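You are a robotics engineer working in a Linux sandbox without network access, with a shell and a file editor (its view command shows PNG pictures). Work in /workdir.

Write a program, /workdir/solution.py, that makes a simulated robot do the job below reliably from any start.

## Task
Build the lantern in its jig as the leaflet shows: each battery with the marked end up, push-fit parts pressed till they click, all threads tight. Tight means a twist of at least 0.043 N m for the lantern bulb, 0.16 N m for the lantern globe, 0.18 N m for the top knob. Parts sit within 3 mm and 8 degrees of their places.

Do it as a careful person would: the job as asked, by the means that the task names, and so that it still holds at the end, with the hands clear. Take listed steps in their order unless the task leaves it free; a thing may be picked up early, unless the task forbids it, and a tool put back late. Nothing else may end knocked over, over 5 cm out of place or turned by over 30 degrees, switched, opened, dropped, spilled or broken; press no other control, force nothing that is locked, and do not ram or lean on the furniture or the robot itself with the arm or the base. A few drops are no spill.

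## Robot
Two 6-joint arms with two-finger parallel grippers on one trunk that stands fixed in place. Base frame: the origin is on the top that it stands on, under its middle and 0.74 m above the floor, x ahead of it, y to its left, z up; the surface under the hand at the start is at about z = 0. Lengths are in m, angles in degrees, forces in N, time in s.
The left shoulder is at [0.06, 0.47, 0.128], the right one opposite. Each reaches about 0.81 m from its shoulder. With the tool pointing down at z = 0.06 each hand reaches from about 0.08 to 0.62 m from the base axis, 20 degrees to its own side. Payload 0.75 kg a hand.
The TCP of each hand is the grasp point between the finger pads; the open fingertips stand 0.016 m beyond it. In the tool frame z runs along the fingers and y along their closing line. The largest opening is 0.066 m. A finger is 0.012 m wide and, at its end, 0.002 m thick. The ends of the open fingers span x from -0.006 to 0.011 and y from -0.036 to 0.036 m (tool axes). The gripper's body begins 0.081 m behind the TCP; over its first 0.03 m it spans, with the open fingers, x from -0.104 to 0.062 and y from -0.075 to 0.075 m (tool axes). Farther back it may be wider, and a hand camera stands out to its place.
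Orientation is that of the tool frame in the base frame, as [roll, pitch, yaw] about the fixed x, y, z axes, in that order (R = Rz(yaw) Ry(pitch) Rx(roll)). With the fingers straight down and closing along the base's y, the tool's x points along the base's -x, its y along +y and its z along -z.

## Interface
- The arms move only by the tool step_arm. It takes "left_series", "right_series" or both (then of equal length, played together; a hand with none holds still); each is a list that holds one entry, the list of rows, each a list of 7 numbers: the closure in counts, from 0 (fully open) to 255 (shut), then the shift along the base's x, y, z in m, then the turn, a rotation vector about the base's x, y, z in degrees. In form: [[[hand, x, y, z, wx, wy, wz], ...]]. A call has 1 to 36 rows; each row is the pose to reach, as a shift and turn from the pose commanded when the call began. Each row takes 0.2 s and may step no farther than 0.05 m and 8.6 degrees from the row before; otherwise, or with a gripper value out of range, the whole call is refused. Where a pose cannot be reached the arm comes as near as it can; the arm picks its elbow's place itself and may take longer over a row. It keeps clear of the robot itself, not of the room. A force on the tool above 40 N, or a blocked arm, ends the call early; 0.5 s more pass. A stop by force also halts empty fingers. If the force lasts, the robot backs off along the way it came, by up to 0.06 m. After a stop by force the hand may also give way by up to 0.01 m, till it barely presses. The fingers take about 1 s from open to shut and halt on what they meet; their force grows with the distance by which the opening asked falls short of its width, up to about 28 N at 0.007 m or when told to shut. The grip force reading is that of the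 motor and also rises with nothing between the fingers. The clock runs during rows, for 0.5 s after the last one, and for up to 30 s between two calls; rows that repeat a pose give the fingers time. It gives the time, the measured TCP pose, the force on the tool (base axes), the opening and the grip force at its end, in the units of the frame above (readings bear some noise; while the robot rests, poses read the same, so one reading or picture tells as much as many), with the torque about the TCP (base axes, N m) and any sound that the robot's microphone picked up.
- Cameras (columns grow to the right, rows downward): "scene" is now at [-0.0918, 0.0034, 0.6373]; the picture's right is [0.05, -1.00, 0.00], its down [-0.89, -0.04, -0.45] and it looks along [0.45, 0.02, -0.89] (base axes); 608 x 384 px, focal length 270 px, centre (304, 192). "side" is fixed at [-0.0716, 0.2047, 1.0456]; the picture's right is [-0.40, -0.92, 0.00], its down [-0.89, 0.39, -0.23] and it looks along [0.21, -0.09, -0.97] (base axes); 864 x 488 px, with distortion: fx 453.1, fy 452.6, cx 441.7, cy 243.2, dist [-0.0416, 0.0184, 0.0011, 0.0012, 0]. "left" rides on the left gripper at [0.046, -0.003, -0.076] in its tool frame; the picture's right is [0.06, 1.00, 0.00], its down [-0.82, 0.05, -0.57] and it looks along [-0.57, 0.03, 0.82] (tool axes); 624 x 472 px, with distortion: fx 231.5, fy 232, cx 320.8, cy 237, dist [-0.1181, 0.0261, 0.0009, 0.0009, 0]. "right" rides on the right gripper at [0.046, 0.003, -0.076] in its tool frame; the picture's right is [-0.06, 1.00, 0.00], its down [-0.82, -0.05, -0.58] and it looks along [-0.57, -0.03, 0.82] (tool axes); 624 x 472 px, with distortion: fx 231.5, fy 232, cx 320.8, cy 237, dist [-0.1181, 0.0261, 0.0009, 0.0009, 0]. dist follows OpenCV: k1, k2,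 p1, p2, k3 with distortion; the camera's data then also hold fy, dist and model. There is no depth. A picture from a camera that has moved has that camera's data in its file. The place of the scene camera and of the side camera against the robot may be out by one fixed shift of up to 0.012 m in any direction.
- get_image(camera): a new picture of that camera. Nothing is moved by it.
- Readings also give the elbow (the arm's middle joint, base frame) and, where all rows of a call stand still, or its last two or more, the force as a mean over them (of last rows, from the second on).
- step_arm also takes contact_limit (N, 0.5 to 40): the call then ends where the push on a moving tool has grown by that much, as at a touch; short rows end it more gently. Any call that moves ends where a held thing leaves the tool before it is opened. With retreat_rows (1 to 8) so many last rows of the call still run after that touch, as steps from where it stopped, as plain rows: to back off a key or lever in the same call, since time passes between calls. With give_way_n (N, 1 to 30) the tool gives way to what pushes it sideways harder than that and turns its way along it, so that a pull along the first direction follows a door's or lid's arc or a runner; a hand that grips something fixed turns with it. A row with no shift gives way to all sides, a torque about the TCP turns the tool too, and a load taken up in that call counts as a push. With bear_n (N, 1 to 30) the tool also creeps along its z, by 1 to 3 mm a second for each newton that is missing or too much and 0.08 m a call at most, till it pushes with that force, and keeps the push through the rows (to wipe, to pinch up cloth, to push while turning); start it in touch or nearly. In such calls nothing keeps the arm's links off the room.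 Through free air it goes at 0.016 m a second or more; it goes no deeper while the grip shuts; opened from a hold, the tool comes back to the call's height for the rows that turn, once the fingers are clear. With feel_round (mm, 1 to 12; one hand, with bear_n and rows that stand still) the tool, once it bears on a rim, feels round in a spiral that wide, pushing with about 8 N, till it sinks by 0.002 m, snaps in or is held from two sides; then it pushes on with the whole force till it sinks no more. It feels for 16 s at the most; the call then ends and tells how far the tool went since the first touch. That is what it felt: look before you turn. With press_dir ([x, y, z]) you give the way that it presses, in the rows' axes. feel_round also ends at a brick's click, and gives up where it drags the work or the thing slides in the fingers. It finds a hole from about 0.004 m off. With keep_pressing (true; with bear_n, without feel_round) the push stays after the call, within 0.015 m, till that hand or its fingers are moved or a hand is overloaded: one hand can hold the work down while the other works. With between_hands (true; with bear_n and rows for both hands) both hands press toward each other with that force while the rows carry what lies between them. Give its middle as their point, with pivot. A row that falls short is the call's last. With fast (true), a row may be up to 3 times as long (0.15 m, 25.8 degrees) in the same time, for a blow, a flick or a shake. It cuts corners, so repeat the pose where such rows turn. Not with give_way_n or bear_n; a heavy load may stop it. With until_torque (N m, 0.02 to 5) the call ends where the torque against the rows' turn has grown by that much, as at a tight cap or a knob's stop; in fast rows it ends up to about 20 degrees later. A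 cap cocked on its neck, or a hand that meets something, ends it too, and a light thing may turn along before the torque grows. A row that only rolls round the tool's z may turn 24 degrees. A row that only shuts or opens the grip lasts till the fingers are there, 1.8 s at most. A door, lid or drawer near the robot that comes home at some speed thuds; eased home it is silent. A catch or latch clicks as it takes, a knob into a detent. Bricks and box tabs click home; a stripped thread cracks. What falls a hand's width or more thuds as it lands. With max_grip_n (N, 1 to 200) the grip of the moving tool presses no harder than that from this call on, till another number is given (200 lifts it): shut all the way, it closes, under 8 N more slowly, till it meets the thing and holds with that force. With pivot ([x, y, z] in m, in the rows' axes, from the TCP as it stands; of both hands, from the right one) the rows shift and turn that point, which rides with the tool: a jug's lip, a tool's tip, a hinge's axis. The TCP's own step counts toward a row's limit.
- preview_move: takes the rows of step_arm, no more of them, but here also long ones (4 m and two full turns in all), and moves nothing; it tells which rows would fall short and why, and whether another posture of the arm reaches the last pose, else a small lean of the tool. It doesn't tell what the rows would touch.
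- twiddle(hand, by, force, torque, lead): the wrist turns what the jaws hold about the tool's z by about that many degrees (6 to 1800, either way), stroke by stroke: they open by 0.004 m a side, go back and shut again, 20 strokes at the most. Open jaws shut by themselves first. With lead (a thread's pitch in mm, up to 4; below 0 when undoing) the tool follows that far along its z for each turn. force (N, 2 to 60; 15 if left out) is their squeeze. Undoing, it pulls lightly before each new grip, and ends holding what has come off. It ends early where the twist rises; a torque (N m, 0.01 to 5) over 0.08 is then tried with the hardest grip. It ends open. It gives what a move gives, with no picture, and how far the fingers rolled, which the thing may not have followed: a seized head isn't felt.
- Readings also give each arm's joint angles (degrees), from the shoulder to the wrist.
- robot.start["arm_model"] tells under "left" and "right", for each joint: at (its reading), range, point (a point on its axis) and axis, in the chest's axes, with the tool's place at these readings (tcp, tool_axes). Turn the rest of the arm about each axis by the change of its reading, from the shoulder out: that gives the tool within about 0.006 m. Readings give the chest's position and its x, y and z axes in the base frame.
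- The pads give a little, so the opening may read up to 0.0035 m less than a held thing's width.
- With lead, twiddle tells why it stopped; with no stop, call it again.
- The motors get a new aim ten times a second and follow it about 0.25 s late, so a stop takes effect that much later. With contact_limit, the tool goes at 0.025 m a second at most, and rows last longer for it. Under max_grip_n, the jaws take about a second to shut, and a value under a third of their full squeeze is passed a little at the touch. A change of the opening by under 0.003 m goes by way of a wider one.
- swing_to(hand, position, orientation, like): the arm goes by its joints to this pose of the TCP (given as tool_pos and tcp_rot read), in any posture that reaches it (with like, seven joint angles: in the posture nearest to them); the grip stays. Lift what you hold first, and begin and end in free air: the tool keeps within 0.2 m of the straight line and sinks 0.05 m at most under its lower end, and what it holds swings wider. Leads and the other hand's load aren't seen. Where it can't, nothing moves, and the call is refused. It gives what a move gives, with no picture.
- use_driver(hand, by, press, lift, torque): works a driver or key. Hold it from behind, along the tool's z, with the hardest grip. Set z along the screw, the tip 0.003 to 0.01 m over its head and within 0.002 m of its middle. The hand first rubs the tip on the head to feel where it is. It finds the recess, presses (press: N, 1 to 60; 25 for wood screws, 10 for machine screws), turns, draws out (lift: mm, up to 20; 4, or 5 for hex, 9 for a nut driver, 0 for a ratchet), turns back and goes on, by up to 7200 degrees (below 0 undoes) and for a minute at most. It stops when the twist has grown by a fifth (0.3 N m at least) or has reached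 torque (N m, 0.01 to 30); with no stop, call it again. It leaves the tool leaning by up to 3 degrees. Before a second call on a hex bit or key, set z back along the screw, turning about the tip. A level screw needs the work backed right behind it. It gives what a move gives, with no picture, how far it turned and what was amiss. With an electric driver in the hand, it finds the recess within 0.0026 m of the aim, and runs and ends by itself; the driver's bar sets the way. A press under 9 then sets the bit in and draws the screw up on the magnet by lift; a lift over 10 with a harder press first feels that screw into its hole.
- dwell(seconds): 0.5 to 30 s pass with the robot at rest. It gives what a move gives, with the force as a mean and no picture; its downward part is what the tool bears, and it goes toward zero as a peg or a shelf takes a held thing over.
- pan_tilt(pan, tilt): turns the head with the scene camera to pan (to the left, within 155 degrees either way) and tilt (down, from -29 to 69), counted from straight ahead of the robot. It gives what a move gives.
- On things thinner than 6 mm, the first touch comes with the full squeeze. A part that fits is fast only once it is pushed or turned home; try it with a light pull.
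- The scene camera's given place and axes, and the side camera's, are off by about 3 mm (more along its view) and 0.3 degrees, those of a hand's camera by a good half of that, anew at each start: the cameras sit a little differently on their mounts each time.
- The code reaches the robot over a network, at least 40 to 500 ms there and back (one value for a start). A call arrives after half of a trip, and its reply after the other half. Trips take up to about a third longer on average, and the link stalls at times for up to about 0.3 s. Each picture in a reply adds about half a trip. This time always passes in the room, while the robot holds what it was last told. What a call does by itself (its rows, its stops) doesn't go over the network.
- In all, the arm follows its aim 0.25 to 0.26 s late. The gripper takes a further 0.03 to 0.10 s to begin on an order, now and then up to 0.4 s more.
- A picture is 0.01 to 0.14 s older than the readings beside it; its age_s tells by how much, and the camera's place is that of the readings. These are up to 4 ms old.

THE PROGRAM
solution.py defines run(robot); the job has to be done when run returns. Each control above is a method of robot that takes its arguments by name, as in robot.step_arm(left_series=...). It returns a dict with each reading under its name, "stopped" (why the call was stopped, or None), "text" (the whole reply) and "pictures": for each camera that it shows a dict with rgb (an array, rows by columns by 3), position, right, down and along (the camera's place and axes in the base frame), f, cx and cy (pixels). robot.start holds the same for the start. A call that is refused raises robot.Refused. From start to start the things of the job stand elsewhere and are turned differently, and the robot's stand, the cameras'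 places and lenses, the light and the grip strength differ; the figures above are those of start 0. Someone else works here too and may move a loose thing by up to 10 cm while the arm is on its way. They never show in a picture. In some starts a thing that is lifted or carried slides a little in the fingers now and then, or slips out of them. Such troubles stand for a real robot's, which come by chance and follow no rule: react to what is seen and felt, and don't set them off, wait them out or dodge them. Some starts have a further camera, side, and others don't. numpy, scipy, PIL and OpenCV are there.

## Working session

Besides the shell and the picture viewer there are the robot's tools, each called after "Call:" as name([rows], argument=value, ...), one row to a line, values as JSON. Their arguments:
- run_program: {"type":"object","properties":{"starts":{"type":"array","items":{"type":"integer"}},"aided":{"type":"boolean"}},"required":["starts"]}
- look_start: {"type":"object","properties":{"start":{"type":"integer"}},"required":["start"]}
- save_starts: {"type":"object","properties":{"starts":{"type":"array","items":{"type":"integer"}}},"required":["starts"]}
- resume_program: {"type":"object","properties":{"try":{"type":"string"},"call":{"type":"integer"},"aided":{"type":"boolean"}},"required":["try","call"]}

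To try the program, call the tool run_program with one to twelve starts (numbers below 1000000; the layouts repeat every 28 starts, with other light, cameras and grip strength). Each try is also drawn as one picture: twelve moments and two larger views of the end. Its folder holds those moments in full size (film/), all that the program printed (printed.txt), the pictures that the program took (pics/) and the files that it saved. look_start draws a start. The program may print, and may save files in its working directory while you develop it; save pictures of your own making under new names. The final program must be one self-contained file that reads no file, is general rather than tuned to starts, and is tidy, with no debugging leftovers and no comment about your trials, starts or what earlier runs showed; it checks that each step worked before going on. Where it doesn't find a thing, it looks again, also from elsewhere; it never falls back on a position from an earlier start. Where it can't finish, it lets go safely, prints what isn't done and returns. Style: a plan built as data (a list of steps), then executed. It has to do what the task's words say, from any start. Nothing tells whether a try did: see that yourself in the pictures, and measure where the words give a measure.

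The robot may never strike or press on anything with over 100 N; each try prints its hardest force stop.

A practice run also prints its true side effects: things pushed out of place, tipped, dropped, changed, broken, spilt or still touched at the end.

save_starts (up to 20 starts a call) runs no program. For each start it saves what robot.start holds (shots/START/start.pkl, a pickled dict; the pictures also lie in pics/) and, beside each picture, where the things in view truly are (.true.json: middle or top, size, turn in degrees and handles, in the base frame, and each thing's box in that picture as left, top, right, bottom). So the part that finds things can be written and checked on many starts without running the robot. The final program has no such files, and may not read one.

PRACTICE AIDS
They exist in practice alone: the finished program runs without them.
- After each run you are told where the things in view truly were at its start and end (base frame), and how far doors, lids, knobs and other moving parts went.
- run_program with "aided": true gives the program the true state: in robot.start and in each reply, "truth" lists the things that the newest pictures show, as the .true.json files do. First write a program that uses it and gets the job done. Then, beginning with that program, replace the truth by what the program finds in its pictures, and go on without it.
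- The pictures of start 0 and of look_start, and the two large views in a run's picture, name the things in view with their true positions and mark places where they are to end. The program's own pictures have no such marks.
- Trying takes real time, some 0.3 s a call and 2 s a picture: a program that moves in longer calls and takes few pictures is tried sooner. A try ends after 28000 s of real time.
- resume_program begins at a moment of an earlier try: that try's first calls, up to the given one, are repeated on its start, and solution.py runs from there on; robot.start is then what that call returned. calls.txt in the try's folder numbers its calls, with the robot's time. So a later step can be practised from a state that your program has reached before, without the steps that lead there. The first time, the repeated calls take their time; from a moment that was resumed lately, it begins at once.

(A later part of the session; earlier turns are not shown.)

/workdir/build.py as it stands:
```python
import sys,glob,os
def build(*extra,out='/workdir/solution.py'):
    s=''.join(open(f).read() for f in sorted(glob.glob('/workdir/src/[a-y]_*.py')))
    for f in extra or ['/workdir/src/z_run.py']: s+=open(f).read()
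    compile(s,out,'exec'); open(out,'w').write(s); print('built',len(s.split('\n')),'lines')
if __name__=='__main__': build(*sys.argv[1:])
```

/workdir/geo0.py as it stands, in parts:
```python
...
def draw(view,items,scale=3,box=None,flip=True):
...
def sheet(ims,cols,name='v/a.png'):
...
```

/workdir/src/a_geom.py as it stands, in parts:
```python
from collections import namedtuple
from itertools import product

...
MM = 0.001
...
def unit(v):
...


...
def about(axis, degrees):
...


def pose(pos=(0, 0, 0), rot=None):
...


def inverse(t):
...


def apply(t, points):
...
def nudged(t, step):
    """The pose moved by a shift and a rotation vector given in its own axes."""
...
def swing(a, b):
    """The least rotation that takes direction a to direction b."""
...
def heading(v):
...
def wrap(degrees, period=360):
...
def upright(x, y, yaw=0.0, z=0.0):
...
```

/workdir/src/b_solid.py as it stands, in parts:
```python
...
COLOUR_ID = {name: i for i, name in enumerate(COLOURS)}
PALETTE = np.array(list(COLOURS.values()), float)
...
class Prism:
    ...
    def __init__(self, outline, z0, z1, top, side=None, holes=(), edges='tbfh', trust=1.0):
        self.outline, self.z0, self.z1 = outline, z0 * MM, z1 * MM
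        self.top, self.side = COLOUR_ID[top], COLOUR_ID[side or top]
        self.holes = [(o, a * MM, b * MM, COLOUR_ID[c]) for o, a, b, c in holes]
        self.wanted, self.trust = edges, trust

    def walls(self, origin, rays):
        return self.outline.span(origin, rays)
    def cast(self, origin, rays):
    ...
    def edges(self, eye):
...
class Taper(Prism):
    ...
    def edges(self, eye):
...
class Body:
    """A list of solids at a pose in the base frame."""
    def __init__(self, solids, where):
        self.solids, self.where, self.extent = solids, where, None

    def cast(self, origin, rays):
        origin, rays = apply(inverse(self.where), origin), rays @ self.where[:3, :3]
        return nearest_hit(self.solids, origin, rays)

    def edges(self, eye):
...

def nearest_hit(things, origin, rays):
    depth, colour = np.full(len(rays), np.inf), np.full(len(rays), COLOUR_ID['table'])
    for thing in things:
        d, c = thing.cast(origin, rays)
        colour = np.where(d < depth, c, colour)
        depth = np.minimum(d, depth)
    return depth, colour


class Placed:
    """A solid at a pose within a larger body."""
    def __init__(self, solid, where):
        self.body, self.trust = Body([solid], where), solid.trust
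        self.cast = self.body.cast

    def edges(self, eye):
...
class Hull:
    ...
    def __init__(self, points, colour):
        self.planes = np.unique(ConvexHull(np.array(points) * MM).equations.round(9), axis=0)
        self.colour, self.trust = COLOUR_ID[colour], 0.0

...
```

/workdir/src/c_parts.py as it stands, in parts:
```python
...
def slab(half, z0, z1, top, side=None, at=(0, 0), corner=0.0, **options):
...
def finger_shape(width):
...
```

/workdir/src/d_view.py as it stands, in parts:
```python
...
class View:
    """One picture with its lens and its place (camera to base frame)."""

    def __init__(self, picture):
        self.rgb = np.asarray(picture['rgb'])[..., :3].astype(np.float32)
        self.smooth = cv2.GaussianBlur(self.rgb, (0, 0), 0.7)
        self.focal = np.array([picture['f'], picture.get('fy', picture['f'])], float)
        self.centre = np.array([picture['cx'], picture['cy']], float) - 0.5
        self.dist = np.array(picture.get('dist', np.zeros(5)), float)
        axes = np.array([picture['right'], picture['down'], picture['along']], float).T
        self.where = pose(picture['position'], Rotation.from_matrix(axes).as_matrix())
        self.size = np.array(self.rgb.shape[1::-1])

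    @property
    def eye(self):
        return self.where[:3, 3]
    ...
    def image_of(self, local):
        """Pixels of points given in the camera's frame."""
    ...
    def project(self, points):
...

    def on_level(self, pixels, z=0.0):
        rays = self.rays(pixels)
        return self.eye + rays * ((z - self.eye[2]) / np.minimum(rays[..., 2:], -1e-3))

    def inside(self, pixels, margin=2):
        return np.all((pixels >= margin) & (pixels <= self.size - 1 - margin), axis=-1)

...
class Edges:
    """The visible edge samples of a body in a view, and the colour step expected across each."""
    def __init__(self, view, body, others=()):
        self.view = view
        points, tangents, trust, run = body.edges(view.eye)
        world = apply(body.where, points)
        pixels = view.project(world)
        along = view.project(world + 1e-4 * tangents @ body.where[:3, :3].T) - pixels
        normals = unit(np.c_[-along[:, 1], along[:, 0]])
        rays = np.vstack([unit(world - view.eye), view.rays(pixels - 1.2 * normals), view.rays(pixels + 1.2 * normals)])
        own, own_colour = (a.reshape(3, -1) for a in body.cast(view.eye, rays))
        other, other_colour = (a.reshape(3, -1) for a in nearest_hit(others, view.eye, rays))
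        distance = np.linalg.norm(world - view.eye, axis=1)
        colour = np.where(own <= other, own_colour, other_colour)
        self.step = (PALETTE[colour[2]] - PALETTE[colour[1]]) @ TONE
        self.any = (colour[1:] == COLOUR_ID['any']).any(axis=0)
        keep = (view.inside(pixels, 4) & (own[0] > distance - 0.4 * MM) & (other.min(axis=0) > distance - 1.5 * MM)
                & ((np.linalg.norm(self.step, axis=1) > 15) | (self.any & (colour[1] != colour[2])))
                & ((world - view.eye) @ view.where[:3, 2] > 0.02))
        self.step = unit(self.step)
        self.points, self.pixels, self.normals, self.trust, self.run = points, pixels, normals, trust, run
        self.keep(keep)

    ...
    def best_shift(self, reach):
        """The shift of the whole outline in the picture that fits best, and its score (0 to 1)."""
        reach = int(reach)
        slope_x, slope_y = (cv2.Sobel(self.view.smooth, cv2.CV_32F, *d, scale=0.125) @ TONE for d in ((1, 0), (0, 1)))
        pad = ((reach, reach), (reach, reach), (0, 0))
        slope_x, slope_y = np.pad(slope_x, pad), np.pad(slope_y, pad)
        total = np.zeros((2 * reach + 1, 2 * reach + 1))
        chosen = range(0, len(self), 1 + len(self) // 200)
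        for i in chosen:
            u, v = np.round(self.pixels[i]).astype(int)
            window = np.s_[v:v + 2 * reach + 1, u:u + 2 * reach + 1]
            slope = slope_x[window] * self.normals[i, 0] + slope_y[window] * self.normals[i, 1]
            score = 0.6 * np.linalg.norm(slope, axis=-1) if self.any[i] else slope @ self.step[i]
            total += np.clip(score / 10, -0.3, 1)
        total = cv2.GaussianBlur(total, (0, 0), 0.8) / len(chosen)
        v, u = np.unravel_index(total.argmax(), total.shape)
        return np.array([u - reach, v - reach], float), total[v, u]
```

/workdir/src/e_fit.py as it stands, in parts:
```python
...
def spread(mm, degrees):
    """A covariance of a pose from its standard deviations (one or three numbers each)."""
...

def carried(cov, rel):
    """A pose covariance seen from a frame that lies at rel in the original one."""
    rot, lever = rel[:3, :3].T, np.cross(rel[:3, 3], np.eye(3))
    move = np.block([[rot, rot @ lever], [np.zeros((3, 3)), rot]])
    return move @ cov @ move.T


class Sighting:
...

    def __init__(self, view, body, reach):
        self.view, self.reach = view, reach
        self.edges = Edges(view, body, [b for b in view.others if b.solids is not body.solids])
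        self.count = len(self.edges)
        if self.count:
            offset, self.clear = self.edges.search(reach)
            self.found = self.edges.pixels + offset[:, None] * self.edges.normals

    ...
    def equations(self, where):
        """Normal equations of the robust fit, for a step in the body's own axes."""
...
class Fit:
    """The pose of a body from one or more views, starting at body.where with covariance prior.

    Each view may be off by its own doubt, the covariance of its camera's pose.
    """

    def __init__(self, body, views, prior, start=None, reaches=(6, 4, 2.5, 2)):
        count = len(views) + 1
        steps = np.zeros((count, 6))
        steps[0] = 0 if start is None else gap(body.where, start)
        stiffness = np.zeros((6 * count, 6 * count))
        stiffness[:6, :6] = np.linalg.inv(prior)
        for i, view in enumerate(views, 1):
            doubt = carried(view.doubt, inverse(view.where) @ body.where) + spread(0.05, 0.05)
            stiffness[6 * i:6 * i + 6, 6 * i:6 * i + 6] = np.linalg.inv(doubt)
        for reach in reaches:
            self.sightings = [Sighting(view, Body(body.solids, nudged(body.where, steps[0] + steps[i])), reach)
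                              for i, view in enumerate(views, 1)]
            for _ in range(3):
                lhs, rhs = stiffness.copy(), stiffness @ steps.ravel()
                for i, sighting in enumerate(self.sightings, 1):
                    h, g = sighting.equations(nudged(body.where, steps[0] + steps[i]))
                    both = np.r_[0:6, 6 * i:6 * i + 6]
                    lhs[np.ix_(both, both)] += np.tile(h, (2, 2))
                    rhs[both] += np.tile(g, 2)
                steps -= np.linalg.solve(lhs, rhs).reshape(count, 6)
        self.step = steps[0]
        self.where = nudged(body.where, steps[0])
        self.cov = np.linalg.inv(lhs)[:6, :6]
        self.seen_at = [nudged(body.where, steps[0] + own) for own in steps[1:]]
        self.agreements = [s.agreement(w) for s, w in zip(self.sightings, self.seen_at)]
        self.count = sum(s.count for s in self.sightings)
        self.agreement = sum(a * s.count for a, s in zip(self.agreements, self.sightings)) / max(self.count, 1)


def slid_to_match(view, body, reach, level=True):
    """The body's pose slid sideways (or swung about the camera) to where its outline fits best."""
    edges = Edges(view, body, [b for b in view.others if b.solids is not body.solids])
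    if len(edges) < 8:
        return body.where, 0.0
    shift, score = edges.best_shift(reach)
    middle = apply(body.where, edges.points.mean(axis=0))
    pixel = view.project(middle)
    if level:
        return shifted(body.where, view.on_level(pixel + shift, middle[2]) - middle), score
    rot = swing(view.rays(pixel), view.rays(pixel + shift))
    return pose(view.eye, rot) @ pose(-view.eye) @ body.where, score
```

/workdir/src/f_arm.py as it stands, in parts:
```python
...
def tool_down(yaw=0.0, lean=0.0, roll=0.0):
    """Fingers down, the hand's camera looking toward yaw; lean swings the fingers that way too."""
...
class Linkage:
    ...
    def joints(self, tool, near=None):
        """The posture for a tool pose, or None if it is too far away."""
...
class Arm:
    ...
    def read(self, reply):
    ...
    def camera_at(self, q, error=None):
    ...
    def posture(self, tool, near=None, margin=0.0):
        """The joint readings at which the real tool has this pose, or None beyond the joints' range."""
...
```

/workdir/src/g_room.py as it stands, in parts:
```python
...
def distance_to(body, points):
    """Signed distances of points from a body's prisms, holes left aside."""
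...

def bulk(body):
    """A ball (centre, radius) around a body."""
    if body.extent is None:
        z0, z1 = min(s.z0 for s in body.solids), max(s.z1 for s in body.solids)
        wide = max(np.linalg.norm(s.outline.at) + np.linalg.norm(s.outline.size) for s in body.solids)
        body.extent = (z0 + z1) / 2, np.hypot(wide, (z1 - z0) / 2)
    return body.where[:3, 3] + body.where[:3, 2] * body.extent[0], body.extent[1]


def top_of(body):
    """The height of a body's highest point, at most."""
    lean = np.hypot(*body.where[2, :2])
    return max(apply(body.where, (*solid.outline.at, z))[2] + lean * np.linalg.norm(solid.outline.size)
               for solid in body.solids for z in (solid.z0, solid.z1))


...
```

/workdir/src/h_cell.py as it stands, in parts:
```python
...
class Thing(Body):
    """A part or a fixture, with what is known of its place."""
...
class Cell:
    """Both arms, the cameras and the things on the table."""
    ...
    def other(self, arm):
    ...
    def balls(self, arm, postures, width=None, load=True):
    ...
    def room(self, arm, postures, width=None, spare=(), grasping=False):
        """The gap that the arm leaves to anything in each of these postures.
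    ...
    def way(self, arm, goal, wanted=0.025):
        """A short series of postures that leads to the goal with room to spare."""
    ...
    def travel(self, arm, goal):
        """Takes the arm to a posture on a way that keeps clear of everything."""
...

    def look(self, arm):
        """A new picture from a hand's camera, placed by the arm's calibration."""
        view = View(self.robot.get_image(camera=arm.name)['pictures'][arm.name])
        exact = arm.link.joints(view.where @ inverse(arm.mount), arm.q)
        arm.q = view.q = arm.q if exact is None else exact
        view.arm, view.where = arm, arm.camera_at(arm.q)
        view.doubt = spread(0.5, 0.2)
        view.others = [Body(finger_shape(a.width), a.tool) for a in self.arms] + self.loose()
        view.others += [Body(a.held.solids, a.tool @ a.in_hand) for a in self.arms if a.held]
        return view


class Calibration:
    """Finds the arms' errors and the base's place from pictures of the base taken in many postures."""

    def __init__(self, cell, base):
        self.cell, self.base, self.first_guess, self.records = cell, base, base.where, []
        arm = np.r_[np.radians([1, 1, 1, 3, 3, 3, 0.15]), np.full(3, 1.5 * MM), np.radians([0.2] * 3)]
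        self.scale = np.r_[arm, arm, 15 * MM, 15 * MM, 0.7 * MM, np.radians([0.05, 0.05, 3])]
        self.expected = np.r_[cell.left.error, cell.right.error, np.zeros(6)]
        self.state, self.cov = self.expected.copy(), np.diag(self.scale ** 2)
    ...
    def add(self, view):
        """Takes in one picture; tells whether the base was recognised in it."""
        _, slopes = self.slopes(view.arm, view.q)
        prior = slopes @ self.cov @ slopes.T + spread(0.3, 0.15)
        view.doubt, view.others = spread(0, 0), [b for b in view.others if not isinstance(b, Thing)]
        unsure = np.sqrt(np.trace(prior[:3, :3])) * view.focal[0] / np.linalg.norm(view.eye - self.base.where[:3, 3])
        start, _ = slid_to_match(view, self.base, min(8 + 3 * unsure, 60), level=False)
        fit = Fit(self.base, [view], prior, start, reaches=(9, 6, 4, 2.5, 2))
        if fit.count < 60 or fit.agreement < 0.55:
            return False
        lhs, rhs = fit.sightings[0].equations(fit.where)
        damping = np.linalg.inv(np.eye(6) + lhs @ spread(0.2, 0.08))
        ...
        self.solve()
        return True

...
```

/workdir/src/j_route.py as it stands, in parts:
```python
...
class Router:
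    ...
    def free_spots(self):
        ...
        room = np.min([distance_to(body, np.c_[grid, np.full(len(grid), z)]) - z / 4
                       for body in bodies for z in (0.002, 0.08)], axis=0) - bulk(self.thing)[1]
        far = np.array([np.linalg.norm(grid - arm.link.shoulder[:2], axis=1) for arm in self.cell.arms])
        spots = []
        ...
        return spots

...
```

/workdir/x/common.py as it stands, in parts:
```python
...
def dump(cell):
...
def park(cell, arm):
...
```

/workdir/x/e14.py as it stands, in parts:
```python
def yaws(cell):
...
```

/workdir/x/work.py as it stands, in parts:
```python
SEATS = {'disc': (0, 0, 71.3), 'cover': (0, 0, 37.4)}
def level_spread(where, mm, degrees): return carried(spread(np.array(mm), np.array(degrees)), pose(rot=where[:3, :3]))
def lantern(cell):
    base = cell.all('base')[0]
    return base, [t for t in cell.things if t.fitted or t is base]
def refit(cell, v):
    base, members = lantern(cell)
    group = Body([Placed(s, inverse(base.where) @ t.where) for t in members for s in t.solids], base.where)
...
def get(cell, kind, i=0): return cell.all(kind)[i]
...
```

View /workdir/v/a.png

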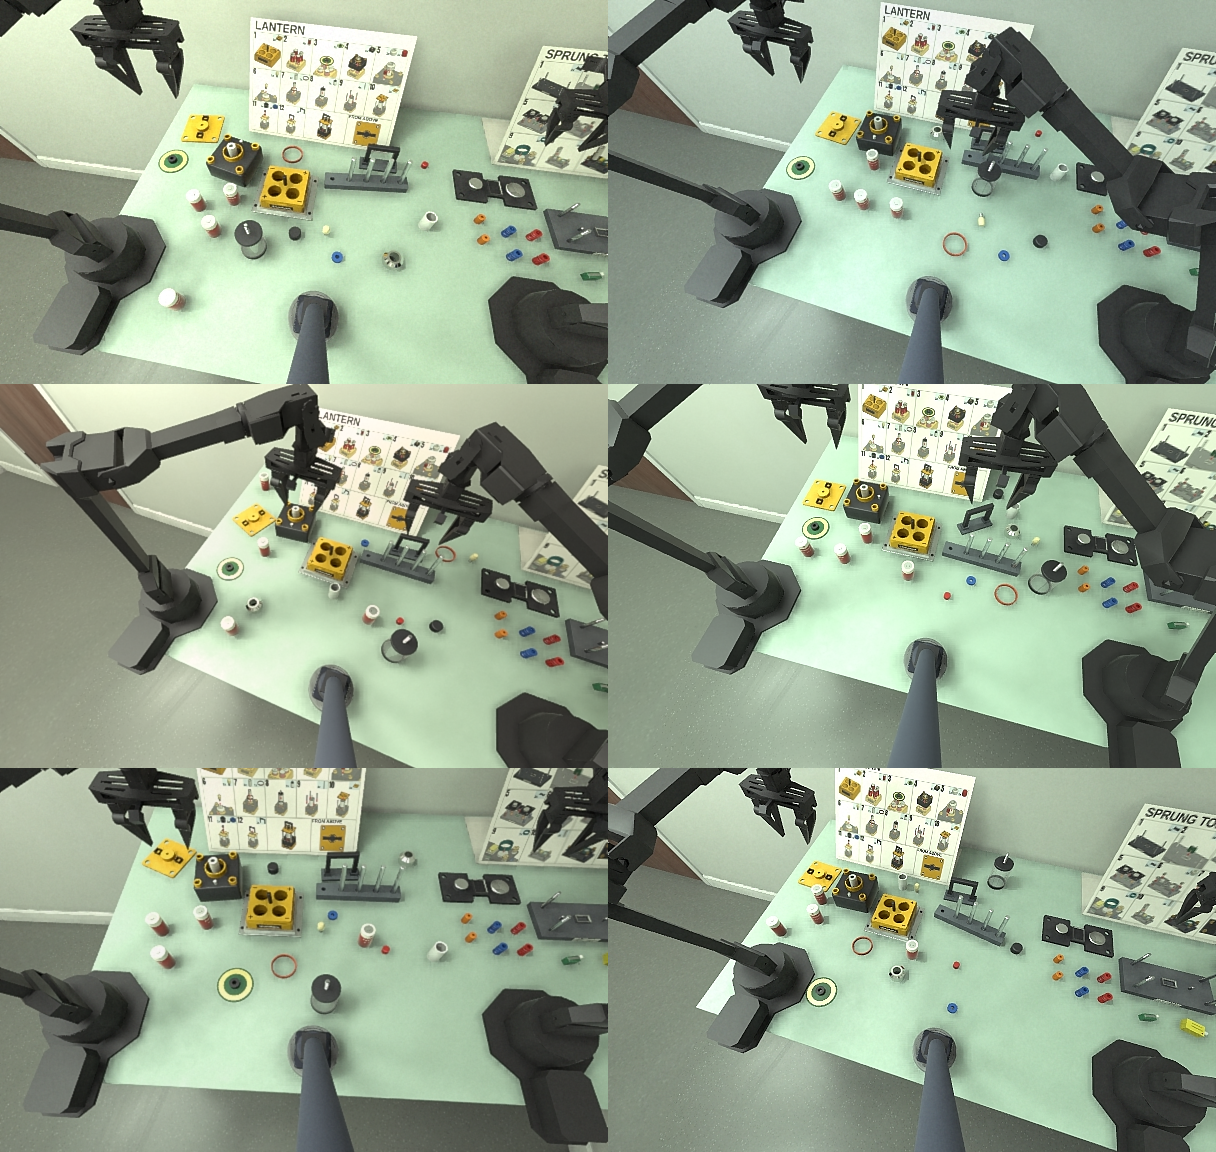

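```bash
cd /workdir; cat > t4.py <<'EOF'
from geo0 import *
import json
ims=[]
for s in range(28):
    st=pickle.load(open(f'shots/{s}/start.pkl','rb'))
    T={}
    for f in glob.glob(f'shots/{s}/pics/*.true.json'):
        j=json.load(open(f)); j=j['things'] if isinstance(j,dict) else j
        for t in j: T.setdefault(t['name'],t)
    g=lambda n:(T[n].get('centre'),T[n].get('yaw')) if n in T else None
    print(s,g('lantern tub'),g('lantern leaflet'),g('bar holder'), st['left_tool_pos'], st['right_tool_pos'][2], st.get('head pan, tilt'))
    if s==0: print(sorted(T), T.get('lantern leaflet'))
EOF
python3 t4.py | cut -c1-600
```

```text
0 None None None [0.3451, 0.2876, 0.263] 0.2293 [2.9, 63.2]
['battery cover', 'contact disc', 'diffuser tube', 'globe gasket', 'guard bar', 'lantern bulb', 'lantern globe', 'lantern hood', 'large battery', 'reflector cone', 'sealing washer', 'switch button'] None
1 None None None [0.2717, 0.3184, 0.333] 0.2041 [9.4, 57.9]
2 None None None [0.4074, 0.4309, 0.2639] 0.2045 [12.0, 60.2]
3 None None None [0.3425, 0.3458, 0.2835] 0.2813 [7.0, 62.5]
4 None None None [0.3322, 0.4159, 0.2748] 0.2257 [16.0, 60.2]
5 None None None [0.3248, 0.1434, 0.2818] 0.2772 [4.4, 56.8]
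6 None None None [0.2993, 0.466, 0.3326] 0.2046 [16.6, 55.2]
7 None None None [0.4027, 0.4209, 0.2895] 0.2288 [-2.1, 66.9]
8 None None None [0.3851, 0.3879, 0.2718] 0.2287 [11.4, 59.8]
9 None None None [0.3018, 0.1861, 0.2516] 0.2293 [21.4, 59.1]
10 None None None [0.2793, 0.2185, 0.3073] 0.2044 [3.3, 54.9]
11 None None None [0.2718, 0.4094, 0.311] 0.3069 [27.6, 52.4]
12 None None None [0.3073, 0.2841, 0.3295] 0.2289 [21.6, 62.6]
13 None None None [0.3318, 0.3081, 0.3044] 0.2712 [14.0, 63.8]
14 None None None [0.4245, 0.3217, 0.2313] 0.2293 [10.6, 59.3]
15 None None None [0.3809, 0.322, 0.2306] 0.2308 [11.6, 60.1]
16 None None None [0.3221, 0.4488, 0.3202] 0.2051 [3.8, 51.7]
17 None None None [0.2797, 0.3113, 0.3625] 0.2292 [12.2, 60.8]
18 None None None [0.3174, 0.273, 0.2603] 0.2046 [2.7, 64.1]
19 None None None [0.2914, 0.3545, 0.3312] 0.2047 [4.8, 53.9]
20 None None None [0.3592, 0.4543, 0.3252] 0.2047 [15.9, 63.5]
21 None None None [0.3074, 0.3815, 0.2549] 0.2046 [15.5, 62.8]
22 None None None [0.3376, 0.4442, 0.2562] 0.2044 [16.9, 62.9]
23 None None None [0.2862, 0.3057, 0.3189] 0.2046 [0.3, 57.8]
24 None None None [0.3571, 0.4418, 0.2706] 0.2045 [11.1, 60.0]
25 None None None [0.2856, 0.3065, 0.3573] 0.2287 [18.4, 61.6]
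26 None None None [0.3405, 0.355, 0.307] 0.2289 [0.2, 58.0]
27 None None None [0.3174, 0.3839, 0.2725] 0.2044 [10.9, 58.4]
```

```bash
cd /workdir; cat > src/i_find.py <<'EOF'


# ---------------------------------------------------------------- finding things on the table

PITCH = 3 * MM
TABLE = np.stack(np.meshgrid(np.arange(-0.11, 0.68, PITCH), np.arange(-0.4, 0.57, PITCH), indexing='ij'), -1)
LEVELS = np.array([1, 10, 20, 32, 46, 60, 74, 88]) * MM
# Per hue: its colour, and how far its tint and its brightness may stray.
HUES = (('table', 0.03, 0.3), ('white', 0.055, 0.35), ('slate', 0.07, 0.25), ('black', 0.09, 0.35), ('yellow', 0.2, 0.5),
        ('cream', 0.09, 0.25), ('red', 0.25, 0.4), ('blue', 0.2, 0.4), ('green', 0.1, 0.3))
BARE = np.array([0.8, 0.05, 0.05, 0.04, 0.012, 0.012, 0.012, 0.012, 0.012])


def tint_and_brightness(rgb):
    return np.log(np.maximum(rgb, 0) + 20) @ np.array([[1, 0, 0.33], [-1, -1, 0.33], [0, 1, 0.33]], np.float32)


def hue_shares(tones):
    """How much each tone looks like each of the hues."""
    odds = []
    for name, tint, brightness in HUES:
        off = (tones - tint_and_brightness(PALETTE[COLOUR_ID[name]])) / (tint, tint, brightness)
        odds.append((1 + (off ** 2).sum(axis=-1) / 8) ** -5.5 / (tint * brightness))
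    odds = np.stack(odds, -1)
    return (odds / odds.sum(axis=-1, keepdims=True)).astype(np.float32)


def hue_picture(view, usable):
    """The hue shares of every pixel, once the table's local colour has been evened out."""
    tones = tint_and_brightness(view.smooth)
    small = tones[::4, ::4]
    bright = usable & (small[..., 2] > np.percentile(small[usable][:, 2], 35))
    table = np.median(small[bright], axis=0)
    for leeway in (0.07, 0.04, 0.03):
        weight = usable * np.exp(-0.5 * (((small - table) / (leeway, leeway, 0.2)) ** 2).sum(axis=-1))
        sums = cv2.GaussianBlur(np.dstack([(small - table) * weight[..., None], weight]), (0, 0), 11)
        table = table + sums[..., :3] / (sums[..., 3:] + 0.003)
    table = cv2.resize(table, tuple(map(int, view.size)))
    return hue_shares(tones - table + tint_and_brightness(PALETTE[COLOUR_ID['table']]))


def uncovered(view, bodies):
    """For every fourth pixel, whether it looks at the table past the robot and past these bodies."""
    pixels = np.stack(np.meshgrid(*(np.arange(0, n, 4) for n in view.size)), -1)
    rays = view.rays(pixels)
    covered = (rays[..., 2] > -0.35) | (pixels[..., 1] > view.last_row)
    for centre, radius in view.robot_balls + [bulk(body) + (body,) for body in []]:
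        off = centre - view.eye
        covered |= rays @ off > np.sqrt(max(off @ off - radius ** 2, 0))
    for body in bodies:
        centre, radius = bulk(body)
        off = centre - view.eye
        near = ~covered & (rays @ off > np.sqrt(off @ off - radius ** 2) if off @ off > radius ** 2 else True)
        covered[near] = np.isfinite(body.cast(view.eye, rays[near])[0])
    return cv2.dilate(covered.astype(np.uint8), np.ones((3, 3))) == 0


class Chart:
    """The hues seen at several levels over the table, pooled from some views; known bodies are left out."""

    def __init__(self, views, known):
        self.shares = np.zeros((len(LEVELS), len(HUES)) + TABLE.shape[:2], np.float32)
        weights = np.full((len(LEVELS), 1) + TABLE.shape[:2], 0.02, np.float32)
        for view in views:
            usable = uncovered(view, known)
            if usable.sum() < 300:
                continue
            hues = hue_picture(view, usable)
            for i, level in enumerate(LEVELS):
                local = apply(inverse(view.where), np.dstack([TABLE, np.full(TABLE.shape[:2], level)])).astype(np.float32)
                pixels = view.image_of(local).astype(np.float32)
                weight = cv2.remap(usable.astype(np.float32), pixels / 4, None, cv2.INTER_NEAREST) * (local[..., 2] > 0.05)
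                weight *= (view.eye[2] - level) ** 2 / np.maximum((local ** 2).sum(axis=-1), 0.04) ** 2 / 10
                for k in range(0, len(HUES), 3):
                    seen = cv2.remap(hues[..., k:k + 3], pixels, None, cv2.INTER_LINEAR)
                    self.shares[i, k:k + 3] += weight * np.moveaxis(seen, -1, 0)
                weights[i, 0] += weight
        self.shares /= weights

    @staticmethod
    def pattern(body):
        """Per level, the evidence that each hue gives for the body at the cells around it."""
        middle, size = bulk(body)
        half = int((np.linalg.norm(middle[:2]) + size) / PITCH) + 4
        cells = np.moveaxis(np.mgrid[-half:half + 1, -half:half + 1], 0, -1).reshape(-1, 2) * PITCH
        looks = hue_shares(tint_and_brightness(PALETTE))
        looks[COLOUR_ID['any']] = looks[[COLOUR_ID[name] for name in ('white', 'slate', 'black', 'table')]].mean(axis=0)
        eyes = [about(Z, 60 * i) @ about(Y, 25 * (i < 6)) @ Z * 0.35 for i in range(7)]
        highest = np.abs(LEVELS - top_of(body)).argmin()
        patterns, best = {}, 0
        for i in {0, highest // 2, highest}:
            points = np.c_[cells, np.full(len(cells), LEVELS[i])]
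            close = distance_to(body, points) < 9 * MM
            expected = np.mean([looks[nearest_hit([body], eye, unit(points[close] - eye))[1]] for eye in eyes], axis=0)
            evidence = np.zeros((len(cells), len(HUES)), np.float32)
            evidence[close] = np.log((0.85 * expected + 0.15 * BARE) / BARE)
            patterns[i] = evidence.T.reshape(len(HUES), 2 * half + 1, -1)
            best += (evidence[close] * expected).sum()
        return {i: pattern / best for i, pattern in patterns.items()}

    def matches(self, body, yaws, count):
        """The best places for a body that rests at the origin, each as (score, shift and turn)."""
        patterns = self.pattern(body)
        scores = np.zeros((len(yaws),) + TABLE.shape[:2], np.float32)
        for score, yaw in zip(scores, yaws):
            for i, pattern in patterns.items():
                side = pattern.shape[1]
                spun = cv2.getRotationMatrix2D((side // 2, side // 2), yaw, 1)
                for shares, evidence in zip(self.shares[i], pattern):
                    evidence = cv2.warpAffine(evidence, spun, (side, side))
                    score += cv2.filter2D(shares, -1, evidence, borderType=cv2.BORDER_CONSTANT)
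        found = []
        for _ in range(count):
            k, row, column = np.unravel_index(scores.argmax(), scores.shape)
            found.append((scores[k, row, column], upright(*TABLE[row, column], yaws[k])))
            alike = np.abs(wrap(np.array(yaws) - yaws[k])) < 60
            scores[alike[:, None, None] & (np.linalg.norm(TABLE - TABLE[row, column], axis=-1) < 0.02)] = -9
        return found
EOF
sed -i 's/ + \[bulk(body) + (body,) for body in \[\]\]//' src/i_find.py
cat > t5.py <<'EOF'
from geo0 import *
def scene_view(cell,pic):
    v=View(pic); v.last_row=9999; v.robot_balls=[]
    for a in cell.arms:
        c,r=cell.balls(a,a.q); v.robot_balls+=list(zip(c[0],r))
    v.others=[]; v.doubt=spread(0,0); return v
ims=[]
for s in range(28):
    st=pickle.load(open(f'shots/{s}/start.pkl','rb'))
    class R: start=st
    cell=Cell(R); v=scene_view(cell,st['pictures']['scene']); t0=time.time()
    ch=Chart([v],cell.fixtures[1:]); t1=time.time()
    m=ch.matches(Thing('base',pose()),range(-40,41,10),6)
    far=[x for x in m if np.linalg.norm((x[1]-m[0][1])[:2,3])>.04]
    b=Thing('base',m[0][1]); f=Fit(b,[v],spread(np.array([8,8,5]),np.array([.5,.5,6])),reaches=(5,4,2.5,2))
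    print(s,'%.2f'%m[0][0],m[0][1][:2,3]/MM,'%.0f'%heading(m[0][1][:,0]),'next %.2f'%(far[0][0] if far else -9),'fit',f.where[:3,3]/MM,'%.1f %.2f'%(heading(f.where[:,0]),f.agreement),f.count,'t %.1f %.1f'%(t1-t0,time.time()-t1))
    if s in (1,4,9,13,18,22):
        L=Body([slab((1,270),0,280,'white')],pose(f.where[:3,3]*(1,1,0)+(.185,.015,0),about(Y,15)))
        px=v.project(apply(L.where,L.edges(v.eye)[0]))
        hp=hue_picture(v,uncovered(v,cell.fixtures[1:])); v.rgb=hp@PALETTE[[COLOUR_ID[h[0]] for h in HUES]]*(.6+.4*cv2.resize(uncovered(v,cell.fixtures[1:]).astype(np.float32),(608,384)))[...,None]
        ims.append(draw(v,[(px,(255,0,255))],1,flip=False))
sheet(ims,2)
EOF
python3 t5.py
```

```text
0 0.59 [289. 119.] 0 next -9.00 fit [286.56 117.84  -7.99] 0.2 0.99 265 t 0.3 0.9
1 0.61 [304. 125.] 0 next -9.00 fit [301.81 124.23  -5.92] -0.1 0.99 272 t 0.3 0.9
2 0.56 [352. 107.] 0 next -9.00 fit [347.73 107.03  -4.39] -0.6 0.96 274 t 0.3 0.9
3 0.61 [292. 122.] 0 next -9.00 fit [288.38 121.79  -4.54] -0.1 0.95 278 t 0.2 0.9
4 0.56 [343. 122.] 0 next -9.00 fit [343.59 122.99  -9.73] -0.1 0.98 259 t 0.3 0.9
5 0.56 [343. 122.] 0 next -9.00 fit [345.59 121.61  -9.18] -0.3 0.96 260 t 0.2 0.9
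6 0.57 [304. 125.] 0 next -9.00 fit [299.66 123.58  -2.48] -0.3 0.97 292 t 0.3 0.9
7 0.53 [340. 116.] 0 next -9.00 fit [339.54 118.69 -11.21] 0.3 0.96 259 t 0.3 0.9
8 0.53 [355. 119.] 0 next -9.00 fit [356.11 118.69  -9.61] -0.5 0.96 257 t 0.2 0.9
9 0.56 [346. 110.] 0 next -9.00 fit [343.66 111.93  -6.34] -0.1 0.97 276 t 0.2 0.9
10 0.54 [346. 110.] 0 next -9.00 fit [342.41 112.5   -4.84] 0.4 0.96 280 t 0.3 0.9
11 0.59 [358. 173.] 0 next -9.00 fit [355.33 170.81  -6.57] -0.2 0.99 243 t 0.3 1.0
12 0.58 [355. 107.] 0 next -9.00 fit [353.4  108.22  -7.26] -0.1 0.98 256 t 0.2 0.9
13 0.57 [340. 122.] 0 next -9.00 fit [340.59 122.9   -9.25] 0.0 0.98 260 t 0.2 0.9
14 0.60 [343. 119.] 0 next -9.00 fit [339.14 117.53  -4.55] -0.5 0.98 263 t 0.2 0.9
15 0.60 [355. 110.] 0 next -9.00 fit [350.67 109.54  -2.29] 0.0 0.98 259 t 0.3 0.9
16 0.58 [361. 122.] 0 next -9.00 fit [359.16 122.27  -7.3 ] -0.3 0.99 258 t 0.2 0.9
17 0.56 [343. 122.] 0 next -9.00 fit [344.03 122.22 -10.01] -0.2 0.97 259 t 0.2 0.9
18 0.57 [349. 107.] 0 next -9.00 fit [350.69 106.88 -11.45] 0.0 0.97 260 t 0.2 0.9
19 0.57 [358. 119.] 0 next -9.00 fit [354.99 119.23  -5.57] -0.1 0.99 259 t 0.2 0.9
20 0.59 [289. 122.] 0 next -9.00 fit [289.32 121.39  -8.79] -0.2 0.99 273 t 0.2 0.9
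21 0.59 [340. 122.] 0 next -9.00 fit [340.   122.03  -6.49] -0.0 0.97 259 t 0.2 0.9
22 0.55 [343. 209.] 0 next -9.00 fit [341.1  207.6   -8.02] -0.4 0.96 229 t 0.2 0.9
23 0.58 [340. 122.] 0 next -9.00 fit [339.29 122.43  -7.93] -0.1 0.99 249 t 0.2 0.9
24 0.59 [349. 110.] 0 next -9.00 fit [346.04 110.37  -4.61] -0.1 0.97 259 t 0.2 0.9
25 0.53 [355. 170.] 0 next -9.00 fit [353.73 170.69  -6.9 ] 0.1 0.99 244 t 0.3 0.9
26 0.58 [340. 107.] 0 next -9.00 fit [339.49 106.22  -6.25] -0.2 0.96 264 t 0.2 0.9
27 0.59 [349. 104.] 0 next -9.00 fit [347.24 105.16  -6.95] -0.5 0.99 264 t 0.2 0.9
```

View /workdir/v/a.png

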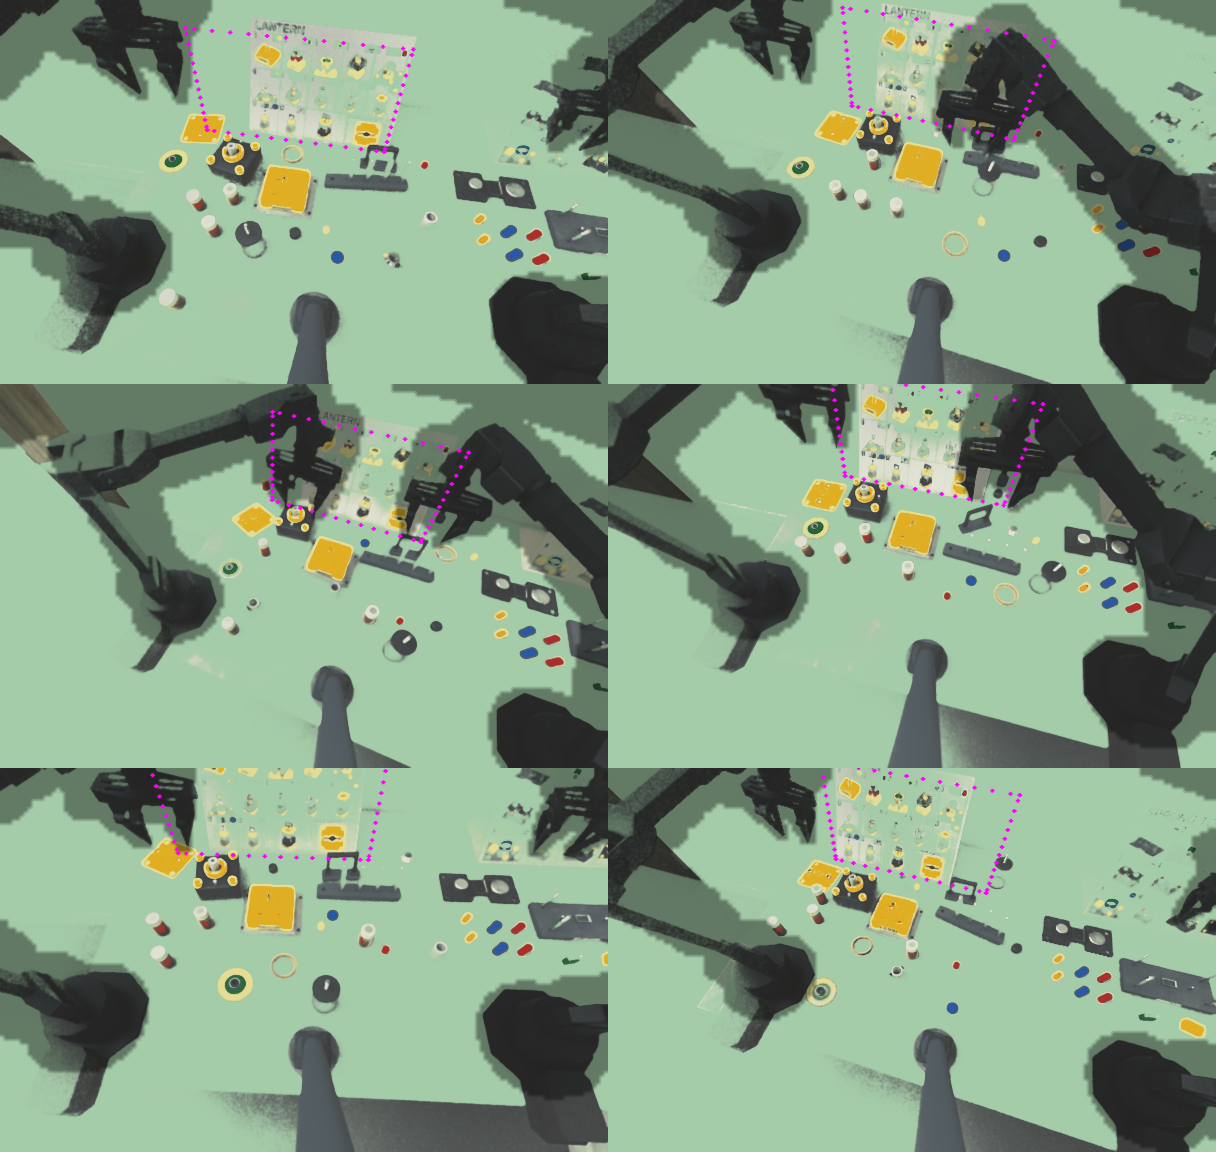

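```bash
cd /workdir; cp -r src src_old; python3 - <<'EOF'
import re
def sub(f,a,b,n=1):
    s=open(f).read(); assert s.count(a)>=1,(f,a); open(f,'w').write(s.replace(a,b) if n==0 else s.replace(a,b,n))
f='src/b_solid.py'
sub(f,"""        self.wanted, self.trust = edges, trust
""","""        self.wanted, self.trust = edges, trust
        self.ball = np.r_[outline.at, (z0 + z1) / 2 * MM], np.hypot(np.linalg.norm(outline.size), (z1 - z0) / 2 * MM)
""")
sub(f,"""        self.solids, self.where, self.extent = solids, where, None

    def cast(self, origin, rays):
        origin, rays = apply(inverse(self.where), origin), rays @ self.where[:3, :3]
        return nearest_hit(self.solids, origin, rays)
""","""        self.solids, self.where = solids, where

    @cached_property
    def extent(self):
        centres, radii = map(np.array, zip(*(solid.ball for solid in self.solids)))
        middle = ((centres - radii[:, None]).min(axis=0) + (centres + radii[:, None]).max(axis=0)) / 2
        return middle, (np.linalg.norm(centres - middle, axis=1) + radii).max()

    @property
    def ball(self):
        \"\"\"The centre and the radius of a ball around the body.\"\"\"
        return apply(self.where, self.extent[0]), self.extent[1]

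    def cast(self, origin, rays):
        origin, rays = apply(inverse(self.where), origin), rays @ self.where[:3, :3]
        return nearest_hit(self.solids, origin, rays)
""")
sub(f,"""def nearest_hit(things, origin, rays):
    depth, colour = np.full(len(rays), np.inf), np.full(len(rays), COLOUR_ID['table'])
    for thing in things:
        d, c = thing.cast(origin, rays)
        colour = np.where(d < depth, c, colour)
        depth = np.minimum(d, depth)
    return depth, colour
""","""def meet_ball(origin, rays, centre, radius):
    square = (centre - origin) @ (centre - origin) - radius ** 2
    return rays @ (centre - origin) > (np.sqrt(square) if square > 0 else -np.inf)


def nearest_hit(things, origin, rays):
    \"\"\"How far each ray gets, and the colour that it meets.\"\"\"
    depth, colour = np.full(len(rays), np.inf), np.full(len(rays), COLOUR_ID['table'])
    for thing in things:
        near = np.flatnonzero(meet_ball(origin, rays, *thing.ball))
        if len(near):
            d, c = thing.cast(origin, rays[near])
            colour[near] = np.where(d < depth[near], c, colour[near])
            depth[near] = np.minimum(d, depth[near])
    return depth, colour
""")
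sub(f,"        self.cast = self.body.cast\n","        self.cast, self.ball = self.body.cast, self.body.ball\n")
sub(f,"""        self.planes = np.unique(ConvexHull(np.array(points) * MM).equations.round(9), axis=0)
""","""        points = np.array(points) * MM
        self.planes = np.unique(ConvexHull(points).equations.round(9), axis=0)
        self.ball = points.mean(axis=0), np.linalg.norm(points - points.mean(axis=0), axis=1).max()
""")
s=open(f).read().rstrip('\n')+'''


def group(bodies):
    """Some bodies as one, in the frame of the first."""
    frame = bodies[0].where
    return Body([Placed(solid, inverse(frame) @ body.where) for body in bodies for solid in body.solids], frame)
'''
open(f,'w').write(s)
sub('src/a_geom.py',"from itertools","from functools import cached_property\nfrom itertools")
f='src/g_room.py'
s=open(f).read(); s=s[:s.index('def bulk(body)')]+s[s.index('def top_of'):]; s=s.replace('bulk(body)','body.ball'); open(f,'w').write(s)
sub('src/j_route.py','bulk(self.thing)[1]','self.thing.ball[1]')
f='src/d_view.py'
sub(f,"""        self.size = np.array(self.rgb.shape[1::-1])
""","""        self.size = np.array(self.rgb.shape[1::-1])
        self.doubt = spread(0, 0)
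        self.hands, self.robot_balls, self.last_row = [], [], self.size[1]
""")
sub(f,'''    """One picture with its lens and its place (camera to base frame)."""''','''    """One picture with its lens and its place (camera to base frame).

    doubt is the covariance of that place; hands, robot_balls and last_row tell what of it the robot hides.
    """''')
sub(f,"nearest_hit(others, view.eye, rays))","nearest_hit(view.hands + list(others), view.eye, rays))")
f='src/e_fit.py'
sub(f,"def __init__(self, view, body, reach):","def __init__(self, view, body, others, reach):")
sub(f,"self.edges = Edges(view, body, [b for b in view.others if b.solids is not body.solids])","self.edges = Edges(view, body, others)")
sub(f,"def __init__(self, body, views, prior, start=None, reaches","def __init__(self, body, views, prior, others=(), start=None, reaches")
sub(f,"nudged(body.where, steps[0] + steps[i])), reach)","nudged(body.where, steps[0] + steps[i])), others, reach)")
sub(f,"Each view may be off by its own doubt, the covariance of its camera's pose.","Each view may be off by its own doubt; others are bodies that may hide this one.")
s=open(f).read(); s=s[:s.index('def slid_to_match')]+'''def swung_to_match(view, body, reach, others=()):
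    """The body's pose, swung about the camera by up to so many pixels to where its outline fits best."""
    edges = Edges(view, body, others)
    if len(edges) < 8:
        return body.where
    pixel = view.project(apply(body.where, edges.points.mean(axis=0)))
    rot = swing(view.rays(pixel), view.rays(pixel + edges.best_shift(reach)))
    return pose(view.eye, rot) @ pose(-view.eye) @ body.where
'''
s=s.replace('''def carried(''','''def level_spread(where, mm, degrees):
    """The same for a body at a pose, with the deviations given along and about the base's axes."""
    return carried(spread(mm, degrees), pose(rot=where[:3, :3]))


def carried(''')
open(f,'w').write(s)
f='src/d_view.py'
sub(f,'''that fits best, and its score (0 to 1)."""''','''that fits best."""''')
sub(f,"""        total = cv2.GaussianBlur(total, (0, 0), 0.8) / len(chosen)
        v, u = np.unravel_index(total.argmax(), total.shape)
        return np.array([u - reach, v - reach], float), total[v, u]""","""        v, u = np.unravel_index(cv2.GaussianBlur(total, (0, 0), 0.8).argmax(), total.shape)
        return np.array([u - reach, v - reach], float)""")
sub(f,"""        chosen = range(0, len(self), 1 + len(self) // 200)
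        for i in chosen:""","""        for i in range(0, len(self), 1 + len(self) // 200):""")
s=open(f).read(); s=s[:s.index('    def on_level')]+s[s.index('    def inside'):]; open(f,'w').write(s)

f='src/h_cell.py'
s=open(f).read()
s=s[:s.index('    def look(self, arm)')]+'''    def park(self, arm):
        """Takes an arm out of the way, to its own side."""
        outward = 10 * np.sign(arm.link.shoulder[1])
        at = arm.link.shoulder * (1, 1, 0) + about(Z, outward) @ (0.3, 0, 0.26)
        goal = arm.posture(pose(at, tool_down(outward)))
        if np.abs(goal - arm.q).max() > 0.15:
            self.travel(arm, goal)

    def picture(self, camera, arms):
        """A new picture, in which these arms may be in the way."""
        view = View(self.robot.get_image(camera=camera)['pictures'][camera])
        for arm in arms:
            centres, radii = self.balls(arm, arm.q)
            view.robot_balls += zip(centres[0], radii + 5 * MM)
        return view

    def look(self, arm):
        """A new picture from a hand's camera, placed by the arm's calibration."""
        view = self.picture(arm.name, [self.other(arm)])
        exact = arm.link.joints(view.where @ inverse(arm.mount), arm.q)
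        arm.q = view.q = arm.q if exact is None else exact
        view.arm, view.where, view.doubt = arm, arm.camera_at(arm.q), spread(0.5, 0.2)
        view.hands, view.last_row = [Body(finger_shape(arm.width), arm.tool)], 0.55 * view.size[1]
        return view


'''+s[s.index('class Calibration'):]
s=s.replace("""        view.doubt, view.others = spread(0, 0), [b for b in view.others if not isinstance(b, Thing)]
""","")
s=s.replace("""        start, _ = slid_to_match(view, self.base, min(8 + 3 * unsure, 60), level=False)
        fit = Fit(self.base, [view], prior, start, reaches=(9, 6, 4, 2.5, 2))""","""        start = swung_to_match(view, self.base, min(8 + 3 * unsure, 60))
        fit = Fit(self.base, [view], prior, start=start, reaches=(9, 6, 4, 2.5, 2))""")
open(f,'w').write(s)
f='src/i_find.py'
s=open(f).read()
s=s[:s.index("    rays = view.rays(pixels)\n    covered")]+'''    rays = view.rays(pixels.reshape(-1, 2))
    covered = (rays[:, 2] > -0.35) | np.isfinite(nearest_hit(view.hands + bodies, view.eye, rays)[0])
    for centre, radius in view.robot_balls:
        covered |= meet_ball(view.eye, rays, centre, radius)
    covered = covered.reshape(pixels.shape[:2]) | (pixels[..., 1] > view.last_row)
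    return cv2.dilate(covered.astype(np.uint8), np.ones((3, 3))) == 0


'''+s[s.index('class Chart'):]
s=s.replace("middle, size = bulk(body)","middle, size = body.ball")
open(f,'w').write(s)
EOF
cat > x/dev.py <<'EOF'

import pickle, time
np.set_printoptions(precision=1, suppress=True, linewidth=200)
VIEWS = []
def packed(view):
    d = {k: v for k, v in view.__dict__.items() if k not in ('smooth', 'arm', 'hands', 'rgb', 'hues', 'usable')}
    d['rgb'] = view.rgb.astype(np.uint8); d['arm_name'] = getattr(getattr(view, 'arm', None), 'name', None); d['width'] = getattr(view, 'width', None)
    return d
EOF
cat > x/s1.py <<'EOF'

CAL = {'left': [(-.05,-.05,.19,0,0,0),(0,.2,.24,-45,45,25),(-.1,.05,.19,45,45,0),(.1,.2,.24,0,25,-25),(-.1,0,.19,90,45,0),(-.2,.15,.24,0,45,25),(0,.1,.19,0,45,0),(-.1,.2,.24,0,45,-25)],
 'right': [(-.05,-.1,.24,0,25,25),(-.1,-.1,.19,-45,45,0),(.05,-.25,.24,45,45,0),(-.05,-.2,.24,45,45,-25),(0,-.15,.24,-90,-25,25),(-.05,-.05,.19,0,45,0),(.05,-.25,.24,0,45,25),(-.15,-.2,.24,45,25,-25)]}
def vantage(cell, arm, point, aside):
    yaw = heading(np.r_[point, 0] - arm.link.shoulder) + aside
    for lean, height in product((0, 15, 30), (0.27, 0.31)):
        rot = tool_down(yaw, lean)
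        eye = np.r_[point, 0] + about(Z, yaw) @ about(Y, -lean - 13) @ Z * height / np.cos(np.radians(lean + 13))
        q = arm.posture(pose(eye - rot @ arm.mount[:3, 3], rot), margin=0.05)
        if q is not None and cell.room(arm, [q]) > 0.03: return q
def run(robot):
    cell = Cell(robot); out = dict(views=[], start=robot.start, truth={})
    def note(v):
        v.width = v.arm.width; out['views'].append(packed(v))
    get = robot.get_image
    class R:
        def __getattr__(s, n): return getattr(robot, n)
        def get_image(s, **k):
            r = get(**k); tr = r.get('truth', []); tr = tr['things'] if isinstance(tr, dict) else tr
            for t in tr: out['truth'][t['name'], tuple(t.get('centre', t.get('top', ())))] = t
            return r
    cell.robot = R()
    try:
        v = cell.picture('scene', cell.arms)
        score, where = Chart([v], cell.fixtures[1:]).matches(Thing('base', pose()), range(-40, 41, 10), 1)[0]
        base = Thing('base', where); base.where = Fit(base, [v], spread((8, 8, .1), (.05, .05, 6))).where; cell.things.append(base)
        cell.fixtures += [Body([slab((340, 600), 0, 125, 'table', at=(300, -100))], pose()), Body([slab((20, 700), 0, 300, 'white')], pose((base.where[0, 3] + .2, -.1, 0), about(Y, 15)))]
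        cal = Calibration(cell, base)
        for arm in cell.arms:
            cell.park(cell.other(arm)); az = heading(base.where[:3, 3] - arm.link.shoulder); oks = ''
            for dx, dy, z, yaw, lean, roll in CAL[arm.name]:
                for up in (0, 0.02, 0.04, 0.06, 0.08):
                    q = arm.posture(pose(base.where[:3, 3] * [1, 1, 0] + (dx, dy, z + up), tool_down(az + yaw, lean, roll)))
                    if q is not None and cell.room(arm, [q]) > 0.03: break
                else:
                    oks += 's'; continue
                cell.travel(arm, q); v = cell.look(arm); note(v); v.doubt = spread(0, 0); oks += '01'[cal.add(v)]
            print(arm.name, oks, np.degrees(arm.error[:7]), arm.error[7:10] / MM, base.where[:3, 3] / MM, np.round(cal.misfits, 1)[-8:])
            for point in {'left': [(.5, .42), (.3, .42), (.45, .15), (.25, .25), (.25, .05), (.07, .27), (.1, .12)], 'right': [(.45, -.05), (.52, -.25), (.32, -.27), (.25, -.1), (.12, -.25), (.1, -.08)]}[arm.name]:
                q = vantage(cell, arm, point, 0)
                if q is None: print('no vantage', point); continue
                cell.travel(arm, q); v = cell.look(arm); note(v)
        cell.park(cell.right); out['scene'] = packed(cell.picture('scene', cell.arms)); print('clock', cell.right.reply['clock'])
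    finally:
        out['errors'] = {a.name: a.error for a in cell.arms}; out['base'] = base.where
        pickle.dump(out, open('log.pkl', 'wb'))
EOF
python3 build.py x/dev.py x/s1.py
```

```text
built 1410 lines
```

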